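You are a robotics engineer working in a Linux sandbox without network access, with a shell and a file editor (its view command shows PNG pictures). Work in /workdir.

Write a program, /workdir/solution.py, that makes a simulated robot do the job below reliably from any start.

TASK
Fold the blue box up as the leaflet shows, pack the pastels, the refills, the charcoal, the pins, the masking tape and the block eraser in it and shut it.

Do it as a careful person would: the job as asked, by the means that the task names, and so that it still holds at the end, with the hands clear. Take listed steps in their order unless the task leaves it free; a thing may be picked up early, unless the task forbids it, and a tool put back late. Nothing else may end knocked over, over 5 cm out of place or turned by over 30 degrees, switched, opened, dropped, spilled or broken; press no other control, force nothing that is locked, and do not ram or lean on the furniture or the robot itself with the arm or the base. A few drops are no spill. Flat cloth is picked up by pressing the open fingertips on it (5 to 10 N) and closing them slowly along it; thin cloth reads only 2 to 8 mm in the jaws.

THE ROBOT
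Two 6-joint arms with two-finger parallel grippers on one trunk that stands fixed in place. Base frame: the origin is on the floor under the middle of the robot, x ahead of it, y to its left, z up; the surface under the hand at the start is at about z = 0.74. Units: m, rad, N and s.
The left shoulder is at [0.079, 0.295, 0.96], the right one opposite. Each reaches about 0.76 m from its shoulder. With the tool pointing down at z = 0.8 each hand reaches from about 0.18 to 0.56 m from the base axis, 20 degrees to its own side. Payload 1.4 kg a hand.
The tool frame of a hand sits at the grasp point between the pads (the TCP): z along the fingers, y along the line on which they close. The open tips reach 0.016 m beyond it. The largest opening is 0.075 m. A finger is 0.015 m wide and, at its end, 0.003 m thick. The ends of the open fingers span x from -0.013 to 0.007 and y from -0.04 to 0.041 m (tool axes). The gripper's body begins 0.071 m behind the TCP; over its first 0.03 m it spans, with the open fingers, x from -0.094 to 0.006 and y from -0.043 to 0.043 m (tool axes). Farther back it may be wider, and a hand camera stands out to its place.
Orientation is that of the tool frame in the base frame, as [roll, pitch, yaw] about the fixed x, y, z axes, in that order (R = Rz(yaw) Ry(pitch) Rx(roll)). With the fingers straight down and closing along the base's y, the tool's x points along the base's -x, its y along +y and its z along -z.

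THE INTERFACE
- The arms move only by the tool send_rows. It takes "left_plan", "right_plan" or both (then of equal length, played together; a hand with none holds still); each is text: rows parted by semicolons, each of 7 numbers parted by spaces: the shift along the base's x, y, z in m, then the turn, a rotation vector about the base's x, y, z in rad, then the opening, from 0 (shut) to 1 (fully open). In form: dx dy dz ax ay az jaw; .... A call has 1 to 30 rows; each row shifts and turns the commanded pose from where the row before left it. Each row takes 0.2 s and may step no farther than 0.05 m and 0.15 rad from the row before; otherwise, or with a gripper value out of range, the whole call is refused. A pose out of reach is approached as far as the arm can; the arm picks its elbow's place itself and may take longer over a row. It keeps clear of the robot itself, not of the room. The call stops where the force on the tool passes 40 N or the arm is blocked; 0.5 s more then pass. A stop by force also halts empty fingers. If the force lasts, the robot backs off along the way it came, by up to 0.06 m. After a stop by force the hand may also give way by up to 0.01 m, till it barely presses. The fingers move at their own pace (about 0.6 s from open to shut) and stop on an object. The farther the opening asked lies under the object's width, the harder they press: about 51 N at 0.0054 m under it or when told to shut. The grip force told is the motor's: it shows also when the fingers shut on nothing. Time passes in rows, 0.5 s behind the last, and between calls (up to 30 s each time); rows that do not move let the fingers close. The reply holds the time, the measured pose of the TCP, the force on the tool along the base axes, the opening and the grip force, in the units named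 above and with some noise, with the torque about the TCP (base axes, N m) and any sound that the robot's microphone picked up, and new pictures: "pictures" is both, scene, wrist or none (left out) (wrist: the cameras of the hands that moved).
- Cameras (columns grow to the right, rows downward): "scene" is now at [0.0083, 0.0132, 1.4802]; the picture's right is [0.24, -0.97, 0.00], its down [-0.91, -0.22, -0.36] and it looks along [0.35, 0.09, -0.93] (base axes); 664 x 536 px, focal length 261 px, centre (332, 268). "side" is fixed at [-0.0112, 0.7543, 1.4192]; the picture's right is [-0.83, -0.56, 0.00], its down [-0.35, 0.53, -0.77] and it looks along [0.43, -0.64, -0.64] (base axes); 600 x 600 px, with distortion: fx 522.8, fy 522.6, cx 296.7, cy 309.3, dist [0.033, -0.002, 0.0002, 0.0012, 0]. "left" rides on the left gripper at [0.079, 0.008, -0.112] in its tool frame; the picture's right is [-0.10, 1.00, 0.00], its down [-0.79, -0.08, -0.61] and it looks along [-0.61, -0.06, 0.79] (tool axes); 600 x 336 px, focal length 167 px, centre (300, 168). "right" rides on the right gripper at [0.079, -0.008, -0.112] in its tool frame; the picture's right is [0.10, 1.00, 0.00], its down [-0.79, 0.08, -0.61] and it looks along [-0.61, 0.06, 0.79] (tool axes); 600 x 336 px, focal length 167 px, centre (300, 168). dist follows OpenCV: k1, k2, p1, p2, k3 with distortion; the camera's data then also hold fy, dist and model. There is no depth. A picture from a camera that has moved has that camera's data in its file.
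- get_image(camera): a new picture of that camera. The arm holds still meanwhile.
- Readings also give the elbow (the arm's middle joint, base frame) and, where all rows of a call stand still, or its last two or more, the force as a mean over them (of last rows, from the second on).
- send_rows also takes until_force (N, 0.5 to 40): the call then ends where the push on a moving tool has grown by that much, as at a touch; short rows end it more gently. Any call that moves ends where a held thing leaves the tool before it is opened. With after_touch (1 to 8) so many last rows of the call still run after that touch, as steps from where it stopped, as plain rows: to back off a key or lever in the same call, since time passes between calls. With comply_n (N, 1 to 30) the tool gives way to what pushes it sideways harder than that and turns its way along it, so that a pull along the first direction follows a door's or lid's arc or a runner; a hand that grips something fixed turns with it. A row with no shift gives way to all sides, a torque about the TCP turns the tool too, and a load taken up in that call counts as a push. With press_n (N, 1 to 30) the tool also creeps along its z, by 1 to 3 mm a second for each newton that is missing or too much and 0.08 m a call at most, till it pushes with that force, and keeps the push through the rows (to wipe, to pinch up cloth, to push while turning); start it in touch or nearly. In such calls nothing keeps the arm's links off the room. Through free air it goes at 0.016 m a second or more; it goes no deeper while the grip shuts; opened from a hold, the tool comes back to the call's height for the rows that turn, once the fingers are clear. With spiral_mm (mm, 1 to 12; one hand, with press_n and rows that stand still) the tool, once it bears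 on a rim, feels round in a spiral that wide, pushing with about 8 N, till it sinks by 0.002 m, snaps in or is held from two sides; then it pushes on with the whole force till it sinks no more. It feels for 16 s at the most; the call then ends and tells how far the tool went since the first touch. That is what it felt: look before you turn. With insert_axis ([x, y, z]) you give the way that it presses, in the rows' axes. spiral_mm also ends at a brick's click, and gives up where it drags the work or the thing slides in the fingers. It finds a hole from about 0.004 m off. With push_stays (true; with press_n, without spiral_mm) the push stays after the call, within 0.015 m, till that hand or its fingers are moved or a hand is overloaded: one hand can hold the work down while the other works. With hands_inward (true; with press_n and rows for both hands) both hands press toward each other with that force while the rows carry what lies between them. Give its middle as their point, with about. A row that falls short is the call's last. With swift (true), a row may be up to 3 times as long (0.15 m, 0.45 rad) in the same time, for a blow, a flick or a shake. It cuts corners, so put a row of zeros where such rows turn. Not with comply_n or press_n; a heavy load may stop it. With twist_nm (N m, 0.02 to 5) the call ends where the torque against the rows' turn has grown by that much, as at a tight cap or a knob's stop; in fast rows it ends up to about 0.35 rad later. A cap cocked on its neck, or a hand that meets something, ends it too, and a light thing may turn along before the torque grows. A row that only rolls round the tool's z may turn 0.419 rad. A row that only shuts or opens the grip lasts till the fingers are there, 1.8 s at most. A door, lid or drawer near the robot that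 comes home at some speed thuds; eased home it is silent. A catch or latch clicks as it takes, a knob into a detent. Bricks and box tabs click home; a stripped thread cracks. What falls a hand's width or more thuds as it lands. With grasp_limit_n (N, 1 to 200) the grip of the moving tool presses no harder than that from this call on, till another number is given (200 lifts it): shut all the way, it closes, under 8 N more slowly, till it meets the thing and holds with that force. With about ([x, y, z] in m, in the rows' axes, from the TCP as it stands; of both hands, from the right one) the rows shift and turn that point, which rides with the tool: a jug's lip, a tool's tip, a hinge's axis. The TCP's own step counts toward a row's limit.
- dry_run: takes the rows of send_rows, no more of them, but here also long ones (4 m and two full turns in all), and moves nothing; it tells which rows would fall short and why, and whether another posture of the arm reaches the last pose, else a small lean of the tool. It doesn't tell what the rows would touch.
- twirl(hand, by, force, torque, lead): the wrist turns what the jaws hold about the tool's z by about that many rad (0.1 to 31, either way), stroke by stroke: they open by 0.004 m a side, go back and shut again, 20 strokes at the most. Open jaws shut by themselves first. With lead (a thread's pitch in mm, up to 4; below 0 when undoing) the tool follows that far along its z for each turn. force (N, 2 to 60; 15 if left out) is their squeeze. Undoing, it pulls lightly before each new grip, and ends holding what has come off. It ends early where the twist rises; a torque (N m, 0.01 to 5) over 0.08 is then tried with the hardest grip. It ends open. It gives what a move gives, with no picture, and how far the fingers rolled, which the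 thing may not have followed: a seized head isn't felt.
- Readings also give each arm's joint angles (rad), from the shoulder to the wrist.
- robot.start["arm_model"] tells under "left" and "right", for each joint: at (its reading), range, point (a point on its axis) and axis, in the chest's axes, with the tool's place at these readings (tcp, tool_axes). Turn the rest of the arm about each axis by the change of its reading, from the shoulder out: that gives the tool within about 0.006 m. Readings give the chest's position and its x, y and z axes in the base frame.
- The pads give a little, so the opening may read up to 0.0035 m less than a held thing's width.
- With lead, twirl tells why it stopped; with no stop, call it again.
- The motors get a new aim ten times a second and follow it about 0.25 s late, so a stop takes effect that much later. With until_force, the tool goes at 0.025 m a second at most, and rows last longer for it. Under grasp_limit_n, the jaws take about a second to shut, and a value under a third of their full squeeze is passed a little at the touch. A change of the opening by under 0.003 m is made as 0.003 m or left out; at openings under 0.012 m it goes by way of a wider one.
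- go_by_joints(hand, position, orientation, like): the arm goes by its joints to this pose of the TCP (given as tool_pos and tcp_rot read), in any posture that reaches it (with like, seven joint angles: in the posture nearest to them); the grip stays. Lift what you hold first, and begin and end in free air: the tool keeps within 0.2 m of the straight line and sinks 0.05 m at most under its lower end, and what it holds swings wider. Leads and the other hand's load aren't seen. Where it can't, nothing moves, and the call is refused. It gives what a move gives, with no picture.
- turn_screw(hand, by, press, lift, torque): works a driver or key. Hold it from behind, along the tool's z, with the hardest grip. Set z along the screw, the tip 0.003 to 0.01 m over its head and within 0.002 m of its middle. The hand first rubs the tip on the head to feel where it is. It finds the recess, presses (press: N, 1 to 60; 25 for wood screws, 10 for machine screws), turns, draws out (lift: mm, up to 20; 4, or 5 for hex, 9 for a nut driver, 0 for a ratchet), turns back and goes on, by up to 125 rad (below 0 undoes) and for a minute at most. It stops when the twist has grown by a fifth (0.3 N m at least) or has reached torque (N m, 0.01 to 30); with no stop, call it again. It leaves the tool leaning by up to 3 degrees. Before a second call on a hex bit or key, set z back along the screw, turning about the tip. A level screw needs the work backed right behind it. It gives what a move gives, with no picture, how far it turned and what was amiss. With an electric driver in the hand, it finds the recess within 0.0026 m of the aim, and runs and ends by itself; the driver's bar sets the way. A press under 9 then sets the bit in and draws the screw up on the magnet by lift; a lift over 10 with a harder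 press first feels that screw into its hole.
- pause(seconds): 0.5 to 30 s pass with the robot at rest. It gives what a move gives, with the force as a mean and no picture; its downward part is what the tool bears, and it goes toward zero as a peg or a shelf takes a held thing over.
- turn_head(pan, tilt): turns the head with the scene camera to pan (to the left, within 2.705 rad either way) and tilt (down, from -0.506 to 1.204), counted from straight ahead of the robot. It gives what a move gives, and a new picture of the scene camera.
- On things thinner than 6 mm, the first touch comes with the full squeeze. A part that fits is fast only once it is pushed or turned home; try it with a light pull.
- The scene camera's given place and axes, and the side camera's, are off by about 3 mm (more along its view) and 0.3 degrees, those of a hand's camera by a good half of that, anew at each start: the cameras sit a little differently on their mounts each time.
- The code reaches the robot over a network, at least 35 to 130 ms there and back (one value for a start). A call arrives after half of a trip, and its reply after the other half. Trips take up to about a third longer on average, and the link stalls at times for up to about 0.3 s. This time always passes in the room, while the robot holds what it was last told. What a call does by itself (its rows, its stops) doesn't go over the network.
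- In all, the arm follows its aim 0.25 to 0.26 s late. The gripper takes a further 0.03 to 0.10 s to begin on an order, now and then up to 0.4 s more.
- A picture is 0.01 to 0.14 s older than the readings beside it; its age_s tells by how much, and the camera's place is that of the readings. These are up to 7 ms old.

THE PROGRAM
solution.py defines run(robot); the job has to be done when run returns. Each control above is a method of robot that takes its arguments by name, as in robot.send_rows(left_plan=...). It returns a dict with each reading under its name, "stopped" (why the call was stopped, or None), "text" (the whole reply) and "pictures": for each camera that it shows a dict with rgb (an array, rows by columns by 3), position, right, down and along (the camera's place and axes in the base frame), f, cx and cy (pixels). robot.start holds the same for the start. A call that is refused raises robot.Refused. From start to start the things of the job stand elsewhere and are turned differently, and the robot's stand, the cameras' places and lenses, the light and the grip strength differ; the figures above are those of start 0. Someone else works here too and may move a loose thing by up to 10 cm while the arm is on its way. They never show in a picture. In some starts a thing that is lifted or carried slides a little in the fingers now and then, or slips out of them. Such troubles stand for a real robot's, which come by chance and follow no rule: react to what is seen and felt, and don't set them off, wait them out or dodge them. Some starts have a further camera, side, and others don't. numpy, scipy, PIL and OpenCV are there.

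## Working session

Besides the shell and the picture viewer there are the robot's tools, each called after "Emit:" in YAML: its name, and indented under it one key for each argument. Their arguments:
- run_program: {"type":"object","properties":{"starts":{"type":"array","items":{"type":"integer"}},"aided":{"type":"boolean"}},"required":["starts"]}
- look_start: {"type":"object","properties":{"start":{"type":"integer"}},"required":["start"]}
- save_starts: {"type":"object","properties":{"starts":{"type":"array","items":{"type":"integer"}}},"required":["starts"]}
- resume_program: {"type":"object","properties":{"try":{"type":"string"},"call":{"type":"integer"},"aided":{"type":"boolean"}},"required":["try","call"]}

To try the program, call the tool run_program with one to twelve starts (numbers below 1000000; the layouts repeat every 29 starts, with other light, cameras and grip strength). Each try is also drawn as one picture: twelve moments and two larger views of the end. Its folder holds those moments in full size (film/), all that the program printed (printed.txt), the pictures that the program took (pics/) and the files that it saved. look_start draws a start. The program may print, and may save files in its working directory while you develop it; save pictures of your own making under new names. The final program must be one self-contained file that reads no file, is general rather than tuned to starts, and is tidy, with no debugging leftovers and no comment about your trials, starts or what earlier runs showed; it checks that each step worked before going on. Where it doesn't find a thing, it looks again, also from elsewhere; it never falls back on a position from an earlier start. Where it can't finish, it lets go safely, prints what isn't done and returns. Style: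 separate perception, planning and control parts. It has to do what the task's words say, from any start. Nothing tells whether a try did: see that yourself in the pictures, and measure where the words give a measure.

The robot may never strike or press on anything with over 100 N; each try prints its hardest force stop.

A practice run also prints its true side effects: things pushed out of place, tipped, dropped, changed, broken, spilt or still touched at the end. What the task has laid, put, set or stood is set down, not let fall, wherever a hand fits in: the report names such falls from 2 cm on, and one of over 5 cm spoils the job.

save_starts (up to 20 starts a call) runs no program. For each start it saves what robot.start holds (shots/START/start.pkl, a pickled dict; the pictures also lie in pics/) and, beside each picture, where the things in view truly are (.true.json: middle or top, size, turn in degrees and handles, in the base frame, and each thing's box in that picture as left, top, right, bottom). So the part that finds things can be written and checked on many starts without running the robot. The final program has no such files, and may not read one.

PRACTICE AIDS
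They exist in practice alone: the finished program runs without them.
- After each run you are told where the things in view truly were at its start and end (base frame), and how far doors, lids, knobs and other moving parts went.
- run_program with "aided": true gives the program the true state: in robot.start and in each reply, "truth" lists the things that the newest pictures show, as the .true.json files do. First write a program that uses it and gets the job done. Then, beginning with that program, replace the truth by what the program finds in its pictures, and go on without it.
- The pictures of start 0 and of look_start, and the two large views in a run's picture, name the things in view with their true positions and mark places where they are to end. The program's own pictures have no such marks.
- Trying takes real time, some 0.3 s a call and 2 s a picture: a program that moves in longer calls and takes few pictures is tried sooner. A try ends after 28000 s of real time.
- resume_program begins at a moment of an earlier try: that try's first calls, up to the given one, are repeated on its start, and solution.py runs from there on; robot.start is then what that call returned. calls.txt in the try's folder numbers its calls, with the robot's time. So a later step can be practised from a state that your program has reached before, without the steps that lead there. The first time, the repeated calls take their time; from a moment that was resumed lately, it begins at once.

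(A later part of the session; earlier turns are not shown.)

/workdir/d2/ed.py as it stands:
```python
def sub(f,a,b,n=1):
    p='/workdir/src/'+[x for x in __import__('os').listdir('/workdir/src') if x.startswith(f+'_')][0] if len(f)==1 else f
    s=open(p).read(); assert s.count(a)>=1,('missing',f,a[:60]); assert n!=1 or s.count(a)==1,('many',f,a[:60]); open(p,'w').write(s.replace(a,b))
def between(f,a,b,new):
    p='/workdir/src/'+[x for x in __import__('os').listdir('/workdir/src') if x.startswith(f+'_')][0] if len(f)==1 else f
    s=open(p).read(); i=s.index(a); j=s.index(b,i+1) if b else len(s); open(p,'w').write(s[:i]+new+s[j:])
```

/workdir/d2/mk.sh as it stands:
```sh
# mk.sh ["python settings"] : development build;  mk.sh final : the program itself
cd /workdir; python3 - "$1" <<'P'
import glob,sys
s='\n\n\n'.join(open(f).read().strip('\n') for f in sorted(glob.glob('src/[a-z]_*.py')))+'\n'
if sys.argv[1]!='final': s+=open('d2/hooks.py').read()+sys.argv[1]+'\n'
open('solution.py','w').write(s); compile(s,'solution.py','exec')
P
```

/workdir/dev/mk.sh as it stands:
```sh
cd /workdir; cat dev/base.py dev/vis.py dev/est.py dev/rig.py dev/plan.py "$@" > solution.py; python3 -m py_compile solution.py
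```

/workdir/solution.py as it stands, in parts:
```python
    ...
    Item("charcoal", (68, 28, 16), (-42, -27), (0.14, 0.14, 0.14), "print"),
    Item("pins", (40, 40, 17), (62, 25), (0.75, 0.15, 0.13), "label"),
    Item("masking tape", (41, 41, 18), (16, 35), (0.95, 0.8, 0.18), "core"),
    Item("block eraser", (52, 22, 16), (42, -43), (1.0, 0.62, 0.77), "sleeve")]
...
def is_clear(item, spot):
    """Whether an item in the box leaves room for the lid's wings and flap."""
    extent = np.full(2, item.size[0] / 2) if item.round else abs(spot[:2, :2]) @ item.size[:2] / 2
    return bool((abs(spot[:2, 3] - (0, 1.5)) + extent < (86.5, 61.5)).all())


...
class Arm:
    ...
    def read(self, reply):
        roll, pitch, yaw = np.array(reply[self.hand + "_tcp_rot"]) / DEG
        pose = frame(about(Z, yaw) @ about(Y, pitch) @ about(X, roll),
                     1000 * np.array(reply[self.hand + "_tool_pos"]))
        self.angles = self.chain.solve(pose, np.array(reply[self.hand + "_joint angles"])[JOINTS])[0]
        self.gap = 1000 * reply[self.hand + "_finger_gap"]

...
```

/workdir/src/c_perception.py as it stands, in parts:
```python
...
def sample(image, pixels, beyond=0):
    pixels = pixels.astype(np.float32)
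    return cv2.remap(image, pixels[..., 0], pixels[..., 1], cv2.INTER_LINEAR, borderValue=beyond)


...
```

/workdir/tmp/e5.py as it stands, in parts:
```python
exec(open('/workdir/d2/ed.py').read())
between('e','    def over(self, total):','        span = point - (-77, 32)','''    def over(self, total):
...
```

```bash
cd /workdir; for r in runs/11*_start* runs/10[68]_start*; do awk -v r=$r '/STEP 15/{f=1} /STEP 17/{f=0} f&&/Stow|=> /{printf "%s ", substr($0,index($0," "))} END{print "  " r}' $r/trace.txt | sed 's/room//g; s/  */ /g' | cut -c1-260; done
```

```text
 runs/110_start146
 runs/111_start121
 runs/112_start145
 runs/113_start143
 runs/114_start121
 runs/115_start145
 runs/116_start123
 Stow 20 hand=right cost=11 turn=0 tilt=0 grasp 0 t0 r0 s22 => @521 stow pins -6-1 y0 Stow 20 hand=left cost=2 turn=0 tilt=20 grasp 0 t20 r0 s22 => @539 stow masking tape +2+2 y0 runs/117_start124
 Stow 20 hand=right cost=9 turn=0 tilt=0 grasp 0 t0 r0 s22 => @497 stow pins -2-1 y0 Stow 20 hand=left cost=1 turn=0 tilt=10 grasp 0 t0 r0 s22 => @515 stow masking tape +6-2 y0 runs/117_start150
 Stow 20 hand=right cost=11 turn=0 tilt=0 grasp 0 t0 r0 s22 => @697 stow pins -2+0 y0 Stow 20 hand=left cost=1 turn=0 tilt=10 grasp 0 t0 r0 s22 => @715 stow masking tape +0+0 y0 runs/117_start151
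 Stow 20 hand=right cost=10 turn=0 tilt=0 grasp 0 t0 r0 s22 => @552 stow pins -2-0 y0 Stow 20 hand=left cost=0 turn=330 tilt=0 grasp 0 t0 r0 s22 => @571 stow masking tape -1+1 y0 runs/117_start152
 Stow 20 hand=right cost=11 turn=0 tilt=0 grasp 0 t0 r0 s22 => @594 stow pins -5-1 y0 Stow 20 hand=left cost=5 turn=0 tilt=30 grasp 0 t35 r0 s22 => @615 stow masking tape +1+2 y0 runs/117_start172
 Stow 20 hand=right cost=9 turn=0 tilt=0 grasp 0 t0 r0 s22 => @607 stow pins -3+1 y0 Stow 20 hand=left cost=1 turn=0 tilt=10 grasp 0 t10 r0 s22 => @626 stow masking tape +8-2 y0 runs/117_start174
 Stow 20 hand=right cost=7 turn=0 tilt=0 grasp 0 t0 r0 s22 => @546 stow pins -3+1 y0 Stow 20 hand=left cost=1 turn=0 tilt=10 grasp 0 t0 r0 s22 => @564 stow masking tape +3+3 y0 runs/117_start175
 Stow 20 hand=right cost=9 turn=0 tilt=0 grasp 0 t0 r0 s22 => @615 stow pins -8-0 y0 Stow 20 hand=right cost=19 turn=330 tilt=20 grasp 60 t28 r0 s10 => @631 stow pins -0+2 y0 Stow 20 hand=left cost=2 turn=0 tilt=20 grasp 0 t20 r0 s22 => @648 stow masking tape 
 Stow 20 hand=left cost=1 turn=0 tilt=10 grasp 0 t0 r0 s22 => @446 stow charcoal +3+1 y1 Stow 20 hand=right cost=6 turn=0 tilt=0 grasp 30 t0 r0 s22 => @467 stow pins -1-2 y0 runs/106_start113
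 Stow 20 hand=left cost=4 turn=0 tilt=10 grasp 180 t20 r0 s22 Stow 20 hand=left cost=4 turn=0 tilt=10 grasp 180 t20 r0 s22 => @610 stow charcoal -1-0 y0 Stow 20 hand=right cost=13 turn=60 tilt=30 grasp 0 t28 r0 s22 => @630 stow pins -0+1 y0 runs/106_start114
 Stow 16 hand=left cost=4 turn=0 tilt=30 grasp 0 t28 r0 s22 => @419 stow charcoal +6-1 y3 Stow 20 hand=right cost=11 turn=0 tilt=0 grasp 0 t0 r0 s22 => @437 stow pins -1-1 y0 runs/106_start115
 runs/106_start116
 runs/106_start117
 Stow 20 hand=right cost=11 turn=0 tilt=30 grasp 0 t35 r-12 s22 => @460 stow charcoal +4-0 y0 Stow 20 hand=right cost=10 turn=0 tilt=0 grasp 0 t0 r0 s22 => @479 stow pins -4-1 y0 runs/106_start118
 Stow 20 hand=left cost=1 turn=0 tilt=10 grasp 0 t0 r0 s22 => @508 stow charcoal +6-1 y1 Stow 20 hand=right cost=9 turn=0 tilt=0 grasp 0 t0 r0 s22 => @527 stow pins -4-1 y0 runs/106_start119
 Stow 20 hand=right cost=13 turn=0 tilt=20 grasp 180 t35 r-12 s22 => @483 stow charcoal -2+0 y5 Stow 20 hand=right cost=4 turn=0 tilt=0 grasp 90 t0 r0 s22 => @505 stow pins -5+2 y0 runs/106_start120
 runs/108_start121
 Stow 20 hand=right cost=11 turn=0 tilt=0 grasp 0 t0 r0 s22 => @699 stow pins -7-1 y0 Stow 20 hand=left cost=21 turn=300 tilt=30 grasp 300 t28 r0 s10 => @715 stow pins -0+0 y0 Stow 20 hand=left cost=1 turn=0 tilt=10 grasp 0 t0 r0 s22 => @733 stow masking tape 
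 Stow 20 hand=right cost=9 turn=0 tilt=0 grasp 0 t0 r0 s22 => @605 stow pins -1+0 y0 Stow 20 hand=left cost=1 turn=0 tilt=10 grasp 0 t0 r0 s22 Stow 20 hand=left cost=1 turn=0 tilt=10 grasp 0 t0 r0 s22 => @630 stow masking tape +2+2 y0 runs/108_start123
 Stow 20 hand=right cost=14 turn=0 tilt=0 grasp 0 t0 r0 s22 => @576 stow pins -3+1 y0 Stow 20 hand=left cost=1 turn=0 tilt=10 grasp 0 t0 r0 s22 => @595 stow masking tape +1+1 y0 runs/108_start137
 Stow 20 hand=right cost=12 turn=330 tilt=20 grasp 0 t10 r0 s22 => @585 stow pins +0+1 y0 Stow 20 hand=left cost=5 turn=0 tilt=30 grasp 0 t35 r0 s22 => @604 stow masking tape +0+4 y0 runs/108_start143
 runs/108_start145
 runs/108_start146
 Stow 20 hand=right cost=4 turn=0 tilt=0 grasp 0 t0 r0 s22 => @687 stow pins -5-1 y0 Stow 20 hand=left cost=1 turn=0 tilt=10 grasp 120 t0 r0 s22 => @706 stow masking tape +3+2 y0 runs/108_start148
```

```bash
cd /workdir; python3 - <<'P'
exec(open('/workdir/d2/ed.py').read())
sub('b','(40, 40, 17), (62, 25)','(40, 40, 17), (64, 24)')
sub('b','(41, 41, 18), (16, 35)','(41, 41, 18), (18, 42)')
sub('e','(0, 1.5)) + extent < (86.5, 61.5)','(0, 3.5)) + extent < (86.5, 63.5)')
P
bash d2/mk.sh final; python3 -c "import solution" && echo ok
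python3 - <<'P'
import ast,re,collections
s=open('/workdir/solution.py').read(); t=ast.parse(s)
words=collections.Counter(re.findall(r'[A-Za-z_]\w*',s))
for n in ast.walk(t):
    if isinstance(n,(ast.FunctionDef,ast.ClassDef)) and words[n.name]<2: print('unused def',n.name)
    if isinstance(n,ast.Name) and isinstance(n.ctx,ast.Store) and words[n.id]<2: print('unused name',n.id,n.lineno)
    if isinstance(n,(ast.Import,ast.ImportFrom)):
        for a in n.names:
            if words[(a.asname or a.name)]<2: print('unused import',a.name)
for f in ast.walk(t):
    if isinstance(f,ast.FunctionDef):
        loads={n.id for n in ast.walk(f) if isinstance(n,ast.Name) and isinstance(n.ctx,ast.Load)}
        for a in f.args.args:
            if a.arg not in loads and a.arg!='self': print('unused arg',f.name,a.arg)
        for n in ast.walk(f):
            if isinstance(n,ast.Name) and isinstance(n.ctx,ast.Store) and n.id not in loads and n.id!='_': print('unused local',f.name,n.id)
print(max(map(len,s.splitlines())),len(s.splitlines()))
print([l for l in s.splitlines() if re.search(r'print\(|open\(|truth|trial|start\d',l)])
P
sed -n 1,30p solution.py
```

```text
ok
unused def on_level
unused def __post_init__
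120 2969
['        print("Stopped:", reason)', '    print("Not done: " + "; ".join(step[0] for step in left) if left else "The box is packed and shut.")']
"""Fold the blue mailer box, pack six things in it and shut it.

The file has these parts: geometry, models, perception, planning, control, skills, job.
Lengths are in mm, forces in N and angles in degrees; only joint angles and rotation
vectors are in rad.

The box frame lies under the middle of the floor panel: u runs across the blank, away
from the robot, v along it toward the lid, z up.  "Near" and "far" are as the robot sees
them.  The angle of a crease is 0 where the card lies flat.
"""
import itertools
import re
from contextlib import suppress
from copy import copy
from dataclasses import dataclass, replace
from functools import cached_property, partial
from typing import NamedTuple

import cv2
import numpy as np

# ======================================================================================
# Geometry
# ======================================================================================

DEG = np.pi / 180
X, Y, Z = np.eye(3)
ZERO = np.zeros(3)
```

```bash
cd /workdir; grep -n -A8 "def on_level" src/*.py; grep -n "on_level" d2/*.py | head
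```

```text
src/c_perception.py:157:    def on_level(self, pixel, height):
src/c_perception.py-158-        """The point at this height that a pixel shows."""
src/c_perception.py-159-        ray = self.pose[:3, :3] @ np.r_[(pixel - self.centre) / self.focal, 1]
src/c_perception.py-160-        return self.pose[:3, 3] + ray * (height - self.pose[2, 3]) / ray[2]
src/c_perception.py-161-
src/c_perception.py-162-
src/c_perception.py-163-def sample(image, pixels, beyond=0):
src/c_perception.py-164-    pixels = pixels.astype(np.float32)
src/c_perception.py-165-    return cv2.remap(image, pixels[..., 0], pixels[..., 1], cv2.INTER_LINEAR, borderValue=beyond)
```

```bash
cd /workdir; python3 - <<'P'
s=open('src/c_perception.py').read()
i=s.index('\n    def on_level'); j=s.index('\n\ndef sample(')
s=s[:i]+s[j:]
open('src/c_perception.py','w').write(s)
P
sed -n 145,163p src/c_perception.py; bash d2/mk.sh final; python3 -c "import solution" && echo ok
```

```text
class Camera:
    pose: np.ndarray
    focal: float
    centre: np.ndarray
    shape: tuple

    def pixels(self, points):
        return self.flatten(apply(invert(self.pose), points))

    def flatten(self, local):
        return self.focal * local[..., :2] / np.maximum(local[..., 2:], 1.0) + self.centre


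def sample(image, pixels, beyond=0):
    pixels = pixels.astype(np.float32)
    return cv2.remap(image, pixels[..., 0], pixels[..., 1], cv2.INTER_LINEAR, borderValue=beyond)


def blur(image, sigma):
ok
```

Emit:
run_program:
  starts: [203,204,205,206,207,208,209,210,211,212]

```text
start 203: the program ran to its end; ended at 1931 s after 907 calls; force stops 4, the hardest at 60 N; side effects: none; picture: runs/118_start203/film.png
truly, at the start (base frame, m): blue box middle [0.448, -0.008, 0.741], turned 14.0 degrees; pastels middle [0.371, 0.411, 0.753], turned -77.0 degrees; blue box inside top [0.448, -0.006, 0.743], turned 14.0 degrees; refills middle [0.54, -0.273, 0.753], turned 94.0 degrees; charcoal middle [0.455, 0.424, 0.753], turned -87.0 degrees; pins middle [0.455, -0.273, 0.753], turned 84.0 degrees; masking tape middle [0.539, 0.437, 0.754], turned -78.0 degrees; block eraser middle [0.37, -0.273, 0.753], turned 93.0 degrees; blue box left front ear middle [0.356, -0.134, 0.741], turned to -0.0 degrees (shut 90.0, open 0.0); blue box lid middle [0.402, 0.177, 0.741], turned to 0.0 degrees (shut 90.0, open 0.0); blue box left side middle [0.331, -0.037, 0.741], turned to 0.0 degrees (shut 90.0, open 0.0); blue box left lid wing middle [0.295, 0.153, 0.741], turned to 0.0 degrees (shut 90.0, open 0.0); blue box lid flap middle [0.381, 0.262, 0.741], turned to 0.0 degrees (shut 90.0, open 0.0); blue box back wall middle [0.424, 0.087, 0.741], turned to -0.0 degrees (shut 90.0, open 0.0); blue box left back ear middle [0.308, 0.057, 0.741], turned to 0.0 degrees (shut 90.0, open 0.0); blue box front wall middle [0.472, -0.103, 0.741], turned to -0.0 degrees (shut 90.0, open 0.0)
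truly, at the end (base frame, m): blue box middle [0.378, -0.091, 0.741], turned 1.0 degrees; pastels middle [0.333, -0.069, 0.751], turned 2.0 degrees; blue box inside top [0.378, -0.089, 0.743], turned 1.0 degrees; refills middle [0.422, -0.107, 0.751], turned 1.0 degrees; charcoal middle [0.337, -0.12, 0.751], turned 1.0 degrees; pins middle [0.434, -0.064, 0.751], turned 85.0 degrees; masking tape middle [0.395, -0.048, 0.752], turned -78.0 degrees; block eraser middle [0.42, -0.138, 0.751], turned -180.0 degrees; felt pad middle [0.455, 0.424, 0.742], turned -81.0 degrees; cork pad middle [0.455, -0.273, 0.742], turned 90.0 degrees; blue box left front ear middle [0.312, -0.163, 0.765], turned to 89.6 degrees (shut 90.0, open 0.0); blue box wall top middle [0.38, -0.162, 0.789], turned to 83.4 degrees (shut 90.0, open 0.0); blue box front wall middle [0.38, -0.165, 0.765], turned to 89.4 degrees (shut 90.0, open 0.0); blue box lid flap middle [0.38, -0.154, 0.774], turned to 88.3 degrees (shut 90.0, open 0.0); blue box inner wall middle [0.38, -0.158, 0.766], turned to 95.7 degrees (shut 90.0, open 0.0); blue box right front ear middle [0.447, -0.161, 0.765], turned to 89.6 degrees (shut 90.0, open 0.0)
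truly, parts that move: blue box left front ear turns from 90 (shut) to 0 (open) degrees: -0 at the start, -27.8 to 146.3 on the way, 89.6 at the end; blue box lid turns from 90 (shut) to 0 (open) degrees: 0 at the start, -0.3 to 92.9 on the way, 90.9 at the end; blue box left side turns from 90 (shut) to 0 (open) degrees: 0 at the start, 0 to 148.2 on the way, 89.7 at the end; blue box left lid wing turns from 90 (shut) to 0 (open) degrees: 0 at the start, 0 to 154.3 on the way, 89.8 at the end; blue box lid flap turns from 90 (shut) to 0 (open) degrees: 0 at the start, 0 to 150.1 on the way, 88.3 at the end; blue box back wall turns from 90 (shut) to 0 (open) degrees: -0 at the start, -1.8 to 90.8 on the way, 87.6 at the end; blue box left back ear turns from 90 (shut) to 0 (open) degrees: 0 at the start, -28 to 163.6 on the way, 92 at the end; blue box front wall turns from 90 (shut) to 0 (open) degrees: -0 at the start, -1.9 to 90.6 on the way, 89.4 at the end
The box is packed and shut.

start 204: the program ran to its end; ended at 652 s after 303 calls; force stops 5, the hardest at 48 N; side effects: none; picture: runs/118_start204/film.png
truly, at the start (base frame, m): blue box middle [0.463, -0.062, 0.741], turned 42.0 degrees; pastels middle [0.514, 0.29, 0.753], turned 92.0 degrees; blue box inside top [0.462, -0.06, 0.743], turned 42.0 degrees; refills middle [0.359, -0.353, 0.753], turned 174.0 degrees; charcoal middle [0.429, 0.293, 0.753], turned 82.0 degrees; pins middle [0.344, -0.437, 0.753], turned 164.0 degrees; masking tape middle [0.344, 0.295, 0.754], turned 91.0 degrees; block eraser middle [0.329, -0.52, 0.753], turned 173.0 degrees; blue box left front ear middle [0.44, -0.216, 0.741], turned to -0.0 degrees (shut 90.0, open 0.0); blue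 box left side middle [0.373, -0.141, 0.741], turned to 0.0 degrees (shut 90.0, open 0.0); blue box left lid wing middle [0.253, 0.01, 0.741], turned to 0.0 degrees (shut 90.0, open 0.0); blue box lid middle [0.337, 0.081, 0.741], turned to -0.0 degrees (shut 90.0, open 0.0); cork pad middle [0.344, -0.437, 0.742], turned 170.0 degrees; blue box lid flap middle [0.279, 0.147, 0.741], turned to 0.0 degrees (shut 90.0, open 0.0); blue box front wall middle [0.528, -0.135, 0.741], turned to -0.0 degrees (shut 90.0, open 0.0); blue box left back ear middle [0.309, -0.069, 0.741], turned to 0.0 degrees (shut 90.0, open 0.0)
truly, at the end (base frame, m): blue box middle [0.366, -0.095, 0.742], turned 1.0 degrees; pastels middle [0.519, 0.292, 0.753], turned 92.0 degrees; blue box inside top [0.366, -0.093, 0.743], turned 1.0 degrees; refills middle [0.359, -0.353, 0.753], turned 174.0 degrees; charcoal middle [0.434, 0.295, 0.753], turned 82.0 degrees; pins middle [0.344, -0.437, 0.753], turned 164.0 degrees; masking tape middle [0.35, 0.3, 0.754], turned 92.0 degrees; block eraser middle [0.329, -0.52, 0.753], turned 173.0 degrees; cork pad middle [0.344, -0.437, 0.742], turned 170.0 degrees; felt pad middle [0.434, 0.295, 0.742], turned 88.0 degrees; blue box inner wall middle [0.369, -0.246, 0.742], turned to -0.0 degrees (shut 90.0, open 0.0); blue box wall top middle [0.369, -0.22, 0.742], turned to 0.2 degrees (shut 90.0, open 0.0); blue box left front ear middle [0.3, -0.17, 0.765], turned to 83.8 degrees (shut 90.0, open 0.0); blue box front wall middle [0.368, -0.193, 0.742], turned to 0.1 degrees (shut 90.0, open 0.0); blue box lid flap middle [0.36, 0.183, 0.742], turned to 0.1 degrees (shut 90.0, open 0.0); blue box right front ear middle [0.436, -0.167, 0.766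], turned to 84.2 degrees (shut 90.0, open 0.0)
truly, parts that move: blue box left front ear turns from 90 (shut) to 0 (open) degrees: -0 at the start, -35.6 to 145.4 on the way, 83.8 at the end; blue box left side turns from 90 (shut) to 0 (open) degrees: 0 at the start, 0 to 150.2 on the way, 89.9 at the end; blue box left lid wing turns from 90 (shut) to 0 (open) degrees: 0 at the start, 0 to 0.3 on the way, 0.3 at the end; blue box lid turns from 90 (shut) to 0 (open) degrees: -0 at the start, -0.1 to 0.8 on the way, 0.1 at the end; blue box lid flap turns from 90 (shut) to 0 (open) degrees: 0 at the start, 0 to 0.2 on the way, 0.1 at the end; blue box front wall turns from 90 (shut) to 0 (open) degrees: -0 at the start, -0 to 0.5 on the way, 0.1 at the end; blue box left back ear turns from 90 (shut) to 0 (open) degrees: 0 at the start, -36.2 to 156.6 on the way, 90.6 at the end; blue box right lid wing turns from 90 (shut) to 0 (open) degrees: 0 at the start, 0 to 0.3 on the way, 0.3 at the end
Not done: turn in the far back ear; lock the front wall; fold the lid flap; fold the near lid wing; fold the far lid wing; pack the pastels; pack the refills; pack the charcoal; pack the pins; pack the masking tape; pack the block eraser; check the near lid wing; check the far lid wing; check the contents; raise the back wall; shut the lid

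start 205: the program ran to its end; ended at 1835 s after 809 calls; force stops 4, the hardest at 44 N; side effects: none; picture: runs/118_start205/film.png
truly, at the start (base frame, m): blue box middle [0.443, -0.15, 0.741], turned 36.0 degrees; pastels middle [0.52, 0.209, 0.753], turned 96.0 degrees; blue box inside top [0.442, -0.148, 0.743], turned 36.0 degrees; refills middle [0.479, -0.407, 0.753], turned -174.0 degrees; charcoal middle [0.435, 0.207, 0.753], turned 86.0 degrees; pins middle [0.481, -0.492, 0.753], turned 176.0 degrees; masking tape middle [0.35, 0.204, 0.754], turned 95.0 degrees; block eraser middle [0.484, -0.577, 0.753], turned -175.0 degrees; blue box lid flap middle [0.278, 0.075, 0.741], turned to 0.0 degrees (shut 90.0, open 0.0); blue box lid middle [0.33, 0.004, 0.741], turned to -0.0 degrees (shut 90.0, open 0.0); blue box left lid wing middle [0.24, -0.058, 0.741], turned to 0.0 degrees (shut 90.0, open 0.0); blue box right lid wing middle [0.417, 0.071, 0.741], turned to 0.0 degrees (shut 90.0, open 0.0); blue box back wall middle [0.385, -0.071, 0.741], turned to -0.0 degrees (shut 90.0, open 0.0); blue box left back ear middle [0.288, -0.142, 0.741], turned to 0.0 degrees (shut 90.0, open 0.0); blue box right back ear middle [0.482, 0.0, 0.741], turned to 0.0 degrees (shut 90.0, open 0.0); felt pad middle [0.435, 0.207, 0.742], turned 92.0 degrees
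truly, at the end (base frame, m): blue box middle [0.417, -0.076, 0.741], turned -9.0 degrees; pastels middle [0.374, -0.042, 0.751], turned -8.0 degrees; blue box inside top [0.418, -0.074, 0.743], turned -9.0 degrees; refills middle [0.455, -0.098, 0.751], turned 170.0 degrees; charcoal middle [0.374, -0.098, 0.751], turned -8.0 degrees; pins middle [0.48, -0.06, 0.751], turned 166.0 degrees; masking tape middle [0.442, -0.037, 0.752], turned 84.0 degrees; block eraser middle [0.453, -0.127, 0.751], turned -7.0 degrees; cork pad middle [0.482, -0.492, 0.742], turned -178.0 degrees; felt pad middle [0.437, 0.225, 0.742], turned 90.0 degrees; blue box left front ear middle [0.34, -0.136, 0.765], turned to 89.6 degrees (shut 90.0, open 0.0); blue box wall top middle [0.407, -0.146, 0.788], turned to 90.9 degrees (shut 90.0, open 0.0); blue box front wall middle [0.406, -0.149, 0.765], turned to 89.4 degrees (shut 90.0, open 0.0); blue box inner wall middle [0.407, -0.142, 0.765], turned to 88.2 degrees (shut 90.0, open 0.0); blue box lid flap middle [0.408, -0.138, 0.771], turned to 87.5 degrees (shut 90.0, open 0.0); blue box right front ear middle [0.473, -0.156, 0.765], turned to 89.6 degrees (shut 90.0, open 0.0)
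truly, parts that move: blue box lid flap turns from 90 (shut) to 0 (open) degrees: 0 at the start, 0 to 137.1 on the way, 87.5 at the end; blue box lid turns from 90 (shut) to 0 (open) degrees: -0 at the start, -0.7 to 94.1 on the way, 91.9 at the end; blue box left lid wing turns from 90 (shut) to 0 (open) degrees: 0 at the start, 0 to 152.6 on the way, 88.7 at the end; blue box right lid wing turns from 90 (shut) to 0 (open) degrees: 0 at the start, 0 to 159.3 on the way, 92.1 at the end; blue box back wall turns from 90 (shut) to 0 (open) degrees: -0 at the start, -2.2 to 90.6 on the way, 88.7 at the end; blue box left back ear turns from 90 (shut) to 0 (open) degrees: 0 at the start, -24.2 to 156.6 on the way, 89.6 at the end; blue box right back ear turns from 90 (shut) to 0 (open) degrees: 0 at the start, -11.6 to 155.3 on the way, 89.5 at the end; blue box left front ear turns from 90 (shut) to 0 (open) degrees: -0 at the start, -23.9 to 145.6 on the way, 89.6 at the end
The box is packed and shut.

start 206: the program ran to its end; ended at 1406 s after 653 calls; force stops 0; side effects: none; picture: runs/118_start206/film.png
truly, at the start (base frame, m): blue box middle [0.386, -0.085, 0.741], turned -24.0 degrees; pastels middle [0.402, 0.311, 0.753], turned -100.0 degrees; blue box inside top [0.387, -0.084, 0.743], turned -24.0 degrees; refills middle [0.38, -0.385, 0.753], turned -81.0 degrees; charcoal middle [0.484, 0.291, 0.753], turned -110.0 degrees; pins middle [0.465, -0.378, 0.753], turned -91.0 degrees; masking tape middle [0.567, 0.271, 0.754], turned -101.0 degrees; block eraser middle [0.55, -0.371, 0.753], turned -82.0 degrees; blue box left back ear middle [0.316, 0.052, 0.741], turned to 0.0 degrees (shut 90.0, open 0.0);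 blue box left lid wing middle [0.364, 0.136, 0.741], turned to 0.0 degrees (shut 90.0, open 0.0); blue box back wall middle [0.426, 0.004, 0.741], turned to -0.0 degrees (shut 90.0, open 0.0); blue box left side middle [0.276, -0.036, 0.741], turned to 0.0 degrees (shut 90.0, open 0.0); blue box lid middle [0.463, 0.089, 0.741], turned to 0.0 degrees (shut 90.0, open 0.0); blue box inner wall middle [0.325, -0.223, 0.741], turned to 0.0 degrees (shut 90.0, open 0.0); blue box wall top middle [0.336, -0.199, 0.741], turned to -0.0 degrees (shut 90.0, open 0.0); blue box front wall middle [0.347, -0.175, 0.741], turned to -0.0 degrees (shut 90.0, open 0.0)
truly, at the end (base frame, m): blue box middle [0.371, -0.101, 0.741], turned -1.0 degrees; pastels middle [0.327, -0.072, 0.751], turned 0.0 degrees; blue box inside top [0.371, -0.099, 0.743], turned -1.0 degrees; refills middle [0.411, -0.119, 0.751], turned -1.0 degrees; charcoal middle [0.33, -0.127, 0.751], turned -1.0 degrees; pins middle [0.427, -0.077, 0.751], turned -92.0 degrees; masking tape middle [0.391, -0.058, 0.752], turned -101.0 degrees; block eraser middle [0.413, -0.147, 0.751], turned 3.0 degrees; cork pad middle [0.465, -0.378, 0.742], turned -85.0 degrees; blue box left front ear middle [0.302, -0.17, 0.765], turned to 89.6 degrees (shut 90.0, open 0.0); blue box wall top middle [0.37, -0.172, 0.788], turned to 91.9 degrees (shut 90.0, open 0.0); felt pad middle [0.486, 0.302, 0.742], turned -103.0 degrees; blue box front wall middle [0.37, -0.175, 0.765], turned to 89.4 degrees (shut 90.0, open 0.0); rocker button middle [0.53, -0.53, 0.748], turned -90.0 degrees; blue box lid flap middle [0.37, -0.163, 0.771], turned to 87.5 degrees (shut 90.0, open 0.0); blue box inner wall middle [0.37, -0.168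, 0.765], turned to 87.3 degrees (shut 90.0, open 0.0)
truly, parts that move: blue box left back ear turns from 90 (shut) to 0 (open) degrees: 0 at the start, -27.3 to 156.7 on the way, 90 at the end; blue box left lid wing turns from 90 (shut) to 0 (open) degrees: 0 at the start, 0 to 150.1 on the way, 87.7 at the end; blue box back wall turns from 90 (shut) to 0 (open) degrees: -0 at the start, -1.5 to 90.6 on the way, 87.4 at the end; blue box left side turns from 90 (shut) to 0 (open) degrees: 0 at the start, 0 to 147.6 on the way, 89.7 at the end; blue box lid turns from 90 (shut) to 0 (open) degrees: 0 at the start, -0.4 to 94.5 on the way, 91.9 at the end; blue box inner wall turns from 90 (shut) to 0 (open) degrees: 0 at the start, -0.1 to 113.1 on the way, 87.3 at the end; blue box wall top turns from 90 (shut) to 0 (open) degrees: -0 at the start, -1.6 to 93.3 on the way, 91.9 at the end; blue box front wall turns from 90 (shut) to 0 (open) degrees: -0 at the start, -0.2 to 90.5 on the way, 89.4 at the end
The box is packed and shut.

start 207: the program ran to its end; ended at 1609 s after 752 calls; force stops 2, the hardest at 42 N; side effects: none; picture: runs/118_start207/film.png
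truly, at the start (base frame, m): blue box middle [0.455, -0.202, 0.741], turned -13.0 degrees; pastels middle [0.333, 0.23, 0.753], turned -92.0 degrees; blue box inside top [0.455, -0.2, 0.743], turned -13.0 degrees; refills middle [0.463, -0.474, 0.753], turned -85.0 degrees; charcoal middle [0.417, 0.222, 0.753], turned -102.0 degrees; pins middle [0.548, -0.472, 0.753], turned -95.0 degrees; masking tape middle [0.502, 0.214, 0.754], turned -93.0 degrees; block eraser middle [0.633, -0.47, 0.753], turned -86.0 degrees; blue box left lid wing middle [0.392, 0.011, 0.741], turned to 0.0 degrees (shut 90.0, open 0.0); blue box left back ear middle [0.36, -0.08, 0.741], turned to 0.0 degrees (shut 90.0, open 0.0); blue box left side middle [0.338, -0.175, 0.741], turned to 0.0 degrees (shut 90.0, open 0.0); blue box lid middle [0.498, -0.017, 0.741], turned to 0.0 degrees (shut 90.0, open 0.0); blue box back wall middle [0.477, -0.107, 0.741], turned to -0.0 degrees (shut 90.0, open 0.0); felt pad middle [0.417, 0.222, 0.742], turned -96.0 degrees; blue box lid flap middle [0.518, 0.069, 0.741], turned to 0.0 degrees (shut 90.0, open 0.0); blue box inner wall middle [0.421, -0.349, 0.741], turned to 0.0 degrees (shut 90.0, open 0.0)
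truly, at the end (base frame, m): blue box middle [0.376, -0.137, 0.741], turned 0.0 degrees; pastels middle [0.329, -0.11, 0.751], turned 0.0 degrees; blue box inside top [0.376, -0.135, 0.743], turned 0.0 degrees; refills middle [0.418, -0.151, 0.751], turned -1.0 degrees; charcoal middle [0.332, -0.163, 0.751], turned 179.0 degrees; pins middle [0.433, -0.112, 0.751], turned 175.0 degrees; masking tape middle [0.394, -0.094, 0.752], turned -90.0 degrees; block eraser middle [0.42, -0.173, 0.751], turned 180.0 degrees; blue box left front ear middle [0.308, -0.207, 0.765], turned to 89.6 degrees (shut 90.0, open 0.0); blue box wall top middle [0.375, -0.208, 0.789], turned to 82.9 degrees (shut 90.0, open 0.0); blue box front wall middle [0.375, -0.211, 0.765], turned to 89.4 degrees (shut 90.0, open 0.0); blue box inner wall middle [0.375, -0.204, 0.766], turned to 96.2 degrees (shut 90.0, open 0.0); blue box lid flap middle [0.375, -0.199, 0.764], turned to 85.1 degrees (shut 90.0, open 0.0); felt pad middle [0.417, 0.232, 0.742], turned -92.0 degrees; blue box right front ear middle [0.442, -0.208, 0.765], turned to 89.6 degrees (shut 90.0, open 0.0); blue box left side middle [0.279, -0.136, 0.765], turned to 89.6 degrees (shut 90.0, open 0.0)
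truly, parts that move: blue box left lid wing turns from 90 (shut) to 0 (open) degrees: 0 at the start, 0 to 155.3 on the way, 90.3 at the end; blue box left back ear turns from 90 (shut) to 0 (open) degrees: 0 at the start, -23.7 to 156.7 on the way, 89.4 at the end; blue box left side turns from 90 (shut) to 0 (open) degrees: 0 at the start, 0 to 146.4 on the way, 89.6 at the end; blue box lid turns from 90 (shut) to 0 (open) degrees: 0 at the start, -0.3 to 94.8 on the way, 94.6 at the end; blue box back wall turns from 90 (shut) to 0 (open) degrees: -0 at the start, -1.4 to 90.6 on the way, 87.5 at the end; blue box lid flap turns from 90 (shut) to 0 (open) degrees: 0 at the start, 0 to 144.5 on the way, 85.1 at the end; blue box inner wall turns from 90 (shut) to 0 (open) degrees: 0 at the start, -15.2 to 121.4 on the way, 96.2 at the end; blue box left front ear turns from 90 (shut) to 0 (open) degrees: -0 at the start, -23.4 to 146.1 on the way, 89.6 at the end
The box is packed and shut.

start 208: the program ran to its end; ended at 1577 s after 735 calls; force stops 0; side effects: none; picture: runs/118_start208/film.png
truly, at the start (base frame, m): blue box middle [0.441, -0.107, 0.741], turned 6.0 degrees; pastels middle [0.598, 0.316, 0.753], turned 93.0 degrees; blue box inside top [0.441, -0.105, 0.743], turned 6.0 degrees; refills middle [0.484, -0.518, 0.753], turned 32.0 degrees; charcoal middle [0.513, 0.318, 0.753], turned 83.0 degrees; pins middle [0.444, -0.443, 0.753], turned 22.0 degrees; masking tape middle [0.428, 0.32, 0.754], turned 92.0 degrees; block eraser middle [0.404, -0.368, 0.753], turned 31.0 degrees; blue box left front ear middle [0.332, -0.219, 0.741], turned to -0.0 degrees (shut 90.0, open 0.0); blue box left side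 middle [0.321, -0.119, 0.741], turned to 0.0 degrees (shut 90.0, open 0.0); blue box front wall middle [0.451, -0.204, 0.741], turned to -0.0 degrees (shut 90.0, open 0.0); blue box wall top middle [0.454, -0.231, 0.741], turned to -0.0 degrees (shut 90.0, open 0.0); blue box inner wall middle [0.456, -0.257, 0.741], turned to 0.0 degrees (shut 90.0, open 0.0); blue box left back ear middle [0.312, -0.022, 0.741], turned to 0.0 degrees (shut 90.0, open 0.0); blue box back wall middle [0.431, -0.01, 0.741], turned to -0.0 degrees (shut 90.0, open 0.0); blue box right front ear middle [0.57, -0.194, 0.741], turned to -0.0 degrees (shut 90.0, open 0.0)
truly, at the end (base frame, m): blue box middle [0.36, -0.089, 0.741], turned -1.0 degrees; pastels middle [0.314, -0.064, 0.751], turned -179.0 degrees; blue box inside top [0.36, -0.088, 0.743], turned -1.0 degrees; refills middle [0.401, -0.108, 0.751], turned -3.0 degrees; charcoal middle [0.319, -0.118, 0.751], turned -1.0 degrees; pins middle [0.419, -0.067, 0.751], turned 21.0 degrees; masking tape middle [0.379, -0.047, 0.752], turned 89.0 degrees; block eraser middle [0.401, -0.131, 0.751], turned 176.0 degrees; cork pad middle [0.444, -0.443, 0.742], turned 28.0 degrees; blue box wall top middle [0.359, -0.16, 0.789], turned to 79.7 degrees (shut 90.0, open 0.0); blue box left front ear middle [0.292, -0.159, 0.765], turned to 89.6 degrees (shut 90.0, open 0.0); blue box front wall middle [0.359, -0.164, 0.765], turned to 89.5 degrees (shut 90.0, open 0.0); blue box inner wall middle [0.359, -0.157, 0.767], turned to 99.3 degrees (shut 90.0, open 0.0); blue box lid flap middle [0.359, -0.152, 0.769], turned to 86.7 degrees (shut 90.0, open 0.0); felt pad middle [0.515, 0.323, 0.742], turned 87.0 degrees; blue box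 right front ear middle [0.427, -0.161, 0.765], turned to 89.6 degrees (shut 90.0, open 0.0)
truly, parts that move: blue box left front ear turns from 90 (shut) to 0 (open) degrees: -0 at the start, -40.3 to 146 on the way, 89.6 at the end; blue box left side turns from 90 (shut) to 0 (open) degrees: 0 at the start, 0 to 151.3 on the way, 89.6 at the end; blue box front wall turns from 90 (shut) to 0 (open) degrees: -0 at the start, -0.9 to 90.5 on the way, 89.5 at the end; blue box wall top turns from 90 (shut) to 0 (open) degrees: -0 at the start, -0 to 84.2 on the way, 79.7 at the end; blue box inner wall turns from 90 (shut) to 0 (open) degrees: 0 at the start, -10.7 to 114.3 on the way, 99.3 at the end; blue box left back ear turns from 90 (shut) to 0 (open) degrees: 0 at the start, -40.8 to 156.3 on the way, 89.4 at the end; blue box back wall turns from 90 (shut) to 0 (open) degrees: -0 at the start, -1.3 to 90.6 on the way, 87.4 at the end; blue box right front ear turns from 90 (shut) to 0 (open) degrees: -0 at the start, -15.9 to 145.5 on the way, 89.6 at the end
The box is packed and shut.

start 209: the program ran to its end; ended at 1455 s after 685 calls; force stops 0; side effects: none; picture: runs/118_start209/film.png
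truly, at the start (base frame, m): blue box middle [0.444, -0.031, 0.741], turned -11.0 degrees; pastels middle [0.505, 0.389, 0.753], turned 85.0 degrees; blue box inside top [0.444, -0.029, 0.743], turned -11.0 degrees; refills middle [0.486, -0.366, 0.753], turned 68.0 degrees; charcoal middle [0.421, 0.402, 0.753], turned 75.0 degrees; pins middle [0.41, -0.328, 0.753], turned 58.0 degrees; masking tape middle [0.337, 0.416, 0.754], turned 84.0 degrees; block eraser middle [0.333, -0.291, 0.753], turned 67.0 degrees; blue box left front ear middle [0.307, -0.106, 0.741], turned to -0.0 degrees (shut 90.0, open 0.0); blue box left lid wing middle [0.372, 0.18, 0.741], turned to 0.0 degrees (shut 90.0, open 0.0); blue box left back ear middle [0.344, 0.087, 0.741], turned to 0.0 degrees (shut 90.0, open 0.0); blue box inner wall middle [0.415, -0.179, 0.741], turned to 0.0 degrees (shut 90.0, open 0.0); blue box wall top middle [0.42, -0.153, 0.741], turned to -0.0 degrees (shut 90.0, open 0.0); blue box front wall middle [0.425, -0.127, 0.741], turned to -0.0 degrees (shut 90.0, open 0.0); blue box left side middle [0.326, -0.008, 0.741], turned to 0.0 degrees (shut 90.0, open 0.0); blue box lid middle [0.48, 0.156, 0.741], turned to 0.0 degrees (shut 90.0, open 0.0)
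truly, at the end (base frame, m): blue box middle [0.37, -0.083, 0.741], turned 0.0 degrees; pastels middle [0.324, -0.057, 0.751], turned 0.0 degrees; blue box inside top [0.37, -0.082, 0.743], turned 0.0 degrees; refills middle [0.413, -0.103, 0.751], turned 0.0 degrees; pins middle [0.435, -0.062, 0.751], turned 28.0 degrees; masking tape middle [0.391, -0.04, 0.752], turned 84.0 degrees; block eraser middle [0.412, -0.127, 0.751], turned 177.0 degrees; felt pad middle [0.421, 0.402, 0.742], turned 81.0 degrees; cork pad middle [0.411, -0.329, 0.742], turned 64.0 degrees; blue box left front ear middle [0.303, -0.154, 0.765], turned to 89.6 degrees (shut 90.0, open 0.0); blue box wall top middle [0.37, -0.154, 0.789], turned to 87.5 degrees (shut 90.0, open 0.0); blue box front wall middle [0.37, -0.158, 0.765], turned to 89.4 degrees (shut 90.0, open 0.0); blue box lid flap middle [0.37, -0.146, 0.772], turned to 87.6 degrees (shut 90.0, open 0.0); blue box inner wall middle [0.37, -0.151, 0.766], turned to 91.6 degrees (shut 90.0, open 0.0); rocker button middle [0.58, -0.43, 0.748], turned -90.0 degrees; square button middle [0.58, -0.485, 0.748], turned -90.0 degrees
truly, parts that move: blue box left front ear turns from 90 (shut) to 0 (open) degrees: -0 at the start, -36 to 145 on the way, 89.6 at the end; blue box left lid wing turns from 90 (shut) to 0 (open) degrees: 0 at the start, 0 to 147.9 on the way, 87.7 at the end; blue box left back ear turns from 90 (shut) to 0 (open) degrees: 0 at the start, -36.5 to 157.1 on the way, 89.7 at the end; blue box inner wall turns from 90 (shut) to 0 (open) degrees: 0 at the start, 0 to 112.7 on the way, 91.6 at the end; blue box wall top turns from 90 (shut) to 0 (open) degrees: -0 at the start, -3.1 to 88.8 on the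 way, 87.5 at the end; blue box front wall turns from 90 (shut) to 0 (open) degrees: -0 at the start, -0.3 to 90.5 on the way, 89.4 at the end; blue box left side turns from 90 (shut) to 0 (open) degrees: 0 at the start, 0 to 150.3 on the way, 89.5 at the end; blue box lid turns from 90 (shut) to 0 (open) degrees: 0 at the start, -0.7 to 93.9 on the way, 91.8 at the end
The box is packed and shut.

start 210: the program ran to its end; ended at 1574 s after 759 calls; force stops 0; side effects: none; picture: runs/118_start210/film.png
truly, at the start (base frame, m): blue box middle [0.463, -0.107, 0.741], turned 12.0 degrees; pastels middle [0.578, 0.291, 0.753], turned 76.0 degrees; blue box inside top [0.463, -0.106, 0.743], turned 12.0 degrees; refills middle [0.314, -0.414, 0.753], turned -84.0 degrees; charcoal middle [0.498, 0.317, 0.753], turned 66.0 degrees; pins middle [0.399, -0.411, 0.753], turned -94.0 degrees; masking tape middle [0.417, 0.343, 0.754], turned 75.0 degrees; block eraser middle [0.484, -0.408, 0.753], turned -85.0 degrees; blue box left side middle [0.346, -0.132, 0.741], turned to 0.0 degrees (shut 90.0, open 0.0); blue box left front ear middle [0.366, -0.23, 0.741], turned to -0.0 degrees (shut 90.0, open 0.0); blue box front wall middle [0.483, -0.203, 0.741], turned to -0.0 degrees (shut 90.0, open 0.0); blue box left back ear middle [0.326, -0.037, 0.741], turned to 0.0 degrees (shut 90.0, open 0.0); blue box wall top middle [0.489, -0.229, 0.741], turned to -0.0 degrees (shut 90.0, open 0.0); blue box inner wall middle [0.494, -0.255, 0.741], turned to 0.0 degrees (shut 90.0, open 0.0); blue box back wall middle [0.443, -0.012, 0.741], turned to -0.0 degrees (shut 90.0, open 0.0); felt pad middle [0.498, 0.317, 0.742], turned 72.0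 degrees
truly, at the end (base frame, m): blue box middle [0.359, -0.091, 0.741], turned -4.0 degrees; pastels middle [0.315, -0.062, 0.751], turned 175.0 degrees; blue box inside top [0.359, -0.089, 0.743], turned -4.0 degrees; refills middle [0.399, -0.111, 0.751], turned -4.0 degrees; charcoal middle [0.312, -0.114, 0.751], turned -4.0 degrees; pins middle [0.418, -0.072, 0.751], turned -98.0 degrees; masking tape middle [0.379, -0.049, 0.752], turned 77.0 degrees; block eraser middle [0.399, -0.136, 0.751], turned -4.0 degrees; cork pad middle [0.399, -0.411, 0.742], turned -88.0 degrees; blue box wall top middle [0.354, -0.162, 0.789], turned to 88.8 degrees (shut 90.0, open 0.0); blue box left front ear middle [0.287, -0.156, 0.765], turned to 89.6 degrees (shut 90.0, open 0.0); felt pad middle [0.502, 0.329, 0.742], turned 73.0 degrees; blue box front wall middle [0.354, -0.165, 0.765], turned to 89.4 degrees (shut 90.0, open 0.0); blue box inner wall middle [0.354, -0.158, 0.766], turned to 90.4 degrees (shut 90.0, open 0.0); blue box lid flap middle [0.355, -0.153, 0.771], turned to 87.5 degrees (shut 90.0, open 0.0); blue box right front ear middle [0.421, -0.166, 0.765], turned to 89.6 degrees (shut 90.0, open 0.0)
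truly, parts that move: blue box left side turns from 90 (shut) to 0 (open) degrees: 0 at the start, 0 to 150.9 on the way, 89.5 at the end; blue box left front ear turns from 90 (shut) to 0 (open) degrees: -0 at the start, -38.1 to 145.7 on the way, 89.6 at the end; blue box front wall turns from 90 (shut) to 0 (open) degrees: -0 at the start, -0.1 to 90.7 on the way, 89.4 at the end; blue box left back ear turns from 90 (shut) to 0 (open) degrees: 0 at the start, -38.7 to 156.4 on the way, 90.1 at the end; blue box wall top turns from 90 (shut) to 0 (open) degrees: -0 at the start, -0 to 92.8 on the way, 88.8 at the end; blue box inner wall turns from 90 (shut) to 0 (open) degrees: 0 at the start, -8.4 to 123.4 on the way, 90.4 at the end; blue box back wall turns from 90 (shut) to 0 (open) degrees: -0 at the start, -0.7 to 90.6 on the way, 88.1 at the end; blue box lid flap turns from 90 (shut) to 0 (open) degrees: 0 at the start, 0 to 145.7 on the way, 87.5 at the end
The box is packed and shut.

start 211: the program ran to its end; ended at 1519 s after 716 calls; force stops 2, the hardest at 40 N; side effects: none; picture: runs/118_start211/film.png
truly, at the start (base frame, m): blue box middle [0.389, -0.069, 0.741], turned -10.0 degrees; pastels middle [0.442, 0.316, 0.753], turned -68.0 degrees; blue box inside top [0.389, -0.067, 0.743], turned -10.0 degrees; refills middle [0.335, -0.362, 0.753], turned -89.0 degrees; charcoal middle [0.523, 0.342, 0.753], turned -78.0 degrees; pins middle [0.419, -0.366, 0.753], turned -99.0 degrees; masking tape middle [0.603, 0.368, 0.754], turned -69.0 degrees; block eraser middle [0.504, -0.37, 0.753], turned -90.0 degrees; blue box left front ear middle [0.253, -0.147, 0.741], turned to -0.0 degrees (shut 90.0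, open 0.0); blue box left lid wing middle [0.314, 0.14, 0.741], turned to 0.0 degrees (shut 90.0, open 0.0); blue box front wall middle [0.372, -0.165, 0.741], turned to -0.0 degrees (shut 90.0, open 0.0); blue box left side middle [0.27, -0.048, 0.741], turned to 0.0 degrees (shut 90.0, open 0.0); blue box wall top middle [0.367, -0.192, 0.741], turned to -0.0 degrees (shut 90.0, open 0.0); blue box inner wall middle [0.363, -0.218, 0.741], turned to 0.0 degrees (shut 90.0, open 0.0); blue box left back ear middle [0.287, 0.047, 0.741], turned to 0.0 degrees (shut 90.0, open 0.0); blue box lid middle [0.422, 0.118, 0.741], turned to 0.0 degrees (shut 90.0, open 0.0)
truly, at the end (base frame, m): blue box middle [0.36, -0.067, 0.741], turned -9.0 degrees; pastels middle [0.318, -0.035, 0.751], turned -8.0 degrees; blue box inside top [0.36, -0.065, 0.743], turned -9.0 degrees; refills middle [0.399, -0.09, 0.751], turned -9.0 degrees; charcoal middle [0.314, -0.09, 0.751], turned -9.0 degrees; pins middle [0.429, -0.055, 0.751], turned 42.0 degrees; masking tape middle [0.382, -0.027, 0.752], turned -80.0 degrees; block eraser middle [0.395, -0.12, 0.751], turned -7.0 degrees; cork pad middle [0.419, -0.366, 0.742], turned -93.0 degrees; rocker button middle [0.53, -0.48, 0.748], turned -90.0 degrees; felt pad middle [0.524, 0.348, 0.742], turned -74.0 degrees; square button middle [0.53, -0.535, 0.748], turned -90.0 degrees; blue box wall top middle [0.349, -0.137, 0.788], turned to 91.9 degrees (shut 90.0, open 0.0); blue box left front ear middle [0.282, -0.127, 0.765], turned to 89.6 degrees (shut 90.0, open 0.0); blue box front wall middle [0.348, -0.14, 0.765], turned to 89.4 degrees (shut 90.0, open 0.0); blue box lid flap middle [0.35, -0.129, 0.773], turned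 to 88.1 degrees (shut 90.0, open 0.0)
truly, parts that move: blue box left front ear turns from 90 (shut) to 0 (open) degrees: -0 at the start, -31.1 to 146 on the way, 89.6 at the end; blue box left lid wing turns from 90 (shut) to 0 (open) degrees: 0 at the start, 0 to 149.8 on the way, 87.7 at the end; blue box front wall turns from 90 (shut) to 0 (open) degrees: -0 at the start, -0.2 to 90.5 on the way, 89.4 at the end; blue box left side turns from 90 (shut) to 0 (open) degrees: 0 at the start, 0 to 149.1 on the way, 89.7 at the end; blue box wall top turns from 90 (shut) to 0 (open) degrees: -0 at the start, -4.1 to 93.3 on the way, 91.9 at the end; blue box inner wall turns from 90 (shut) to 0 (open) degrees: 0 at the start, 0 to 112.4 on the way, 87.2 at the end; blue box left back ear turns from 90 (shut) to 0 (open) degrees: 0 at the start, -31.7 to 156.2 on the way, 89.9 at the end; blue box lid turns from 90 (shut) to 0 (open) degrees: 0 at the start, -0.4 to 94.5 on the way, 91.2 at the end
The box is packed and shut.

start 212: the program ran to its end; ended at 1773 s after 848 calls; force stops 1, the hardest at 40 N; side effects: none; picture: runs/118_start212/film.png
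truly, at the start (base frame, m): blue box middle [0.511, 0.05, 0.741], turned 4.0 degrees; pastels middle [0.444, 0.441, 0.753], turned -86.0 degrees; blue box inside top [0.51, 0.052, 0.743], turned 4.0 degrees; refills middle [0.426, -0.267, 0.753], turned -82.0 degrees; charcoal middle [0.529, 0.44, 0.753], turned -96.0 degrees; pins middle [0.511, -0.261, 0.753], turned -92.0 degrees; masking tape middle [0.614, 0.439, 0.754], turned -87.0 degrees; block eraser middle [0.596, -0.254, 0.753], turned -83.0 degrees; cork pad middle [0.511, -0.261, 0.742], turned -86.0 degrees; blue box left lid wing middle [0.387, 0.235, 0.741], turned to 0.0 degrees (shut 90.0, open 0.0); felt pad middle [0.529, 0.44, 0.742], turned -90.0 degrees; blue box lid flap middle [0.49, 0.328, 0.741], turned to 0.0 degrees (shut 90.0, open 0.0); square button middle [0.63, -0.435, 0.748], turned -90.0 degrees; rocker button middle [0.63, -0.38, 0.748], turned -90.0 degrees; blue box lid middle [0.497, 0.24, 0.741], turned to 0.0 degrees (shut 90.0, open 0.0); handset back shell middle [0.603, -0.59, 0.75], turned -90.0 degrees
truly, at the end (base frame, m): blue box middle [0.436, -0.045, 0.741], turned 9.0 degrees; blue box inside top [0.435, -0.044, 0.743], turned 9.0 degrees; refills middle [0.48, -0.057, 0.751], turned 10.0 degrees; charcoal middle [0.399, -0.08, 0.751], turned 8.0 degrees; pins middle [0.497, -0.014, 0.751], turned -112.0 degrees; masking tape middle [0.45, 0.001, 0.752], turned -79.0 degrees; block eraser middle [0.484, -0.086, 0.751], turned 13.0 degrees; felt pad middle [0.529, 0.44, 0.742], turned -90.0 degrees; cork pad middle [0.514, -0.267, 0.742], turned -83.0 degrees; blue box left front ear middle [0.38, -0.126, 0.765], turned to 89.6 degrees (shut 90.0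, open 0.0); blue box wall top middle [0.447, -0.116, 0.789], turned to 85.7 degrees (shut 90.0, open 0.0)
truly, parts that move: blue box left lid wing turns from 90 (shut) to 0 (open) degrees: 0 at the start, 0 to 149.5 on the way, 87.7 at the end; blue box lid flap turns from 90 (shut) to 0 (open) degrees: 0 at the start, 0 to 145.2 on the way, 85.4 at the end; blue box lid turns from 90 (shut) to 0 (open) degrees: 0 at the start, -0.5 to 94.4 on the way, 94.3 at the end; blue box left back ear turns from 90 (shut) to 0 (open) degrees: 0 at the start, -45.9 to 156.5 on the way, 91 at the end; blue box front wall turns from 90 (shut) to 0 (open) degrees: -0 at the start, -0.9 to 90.5 on the way, 89.4 at the end; blue box wall top turns from 90 (shut) to 0 (open) degrees: -0 at the start, -0 to 90.3 on the way, 85.7 at the end; blue box inner wall turns from 90 (shut) to 0 (open) degrees: 0 at the start, -7.8 to 112.1 on the way, 93.4 at the end; blue box back wall turns from 90 (shut) to 0 (open) degrees: -0 at the start, -1.2 to 90.6 on the way, 88.3 at the end
The box is packed and shut.
```

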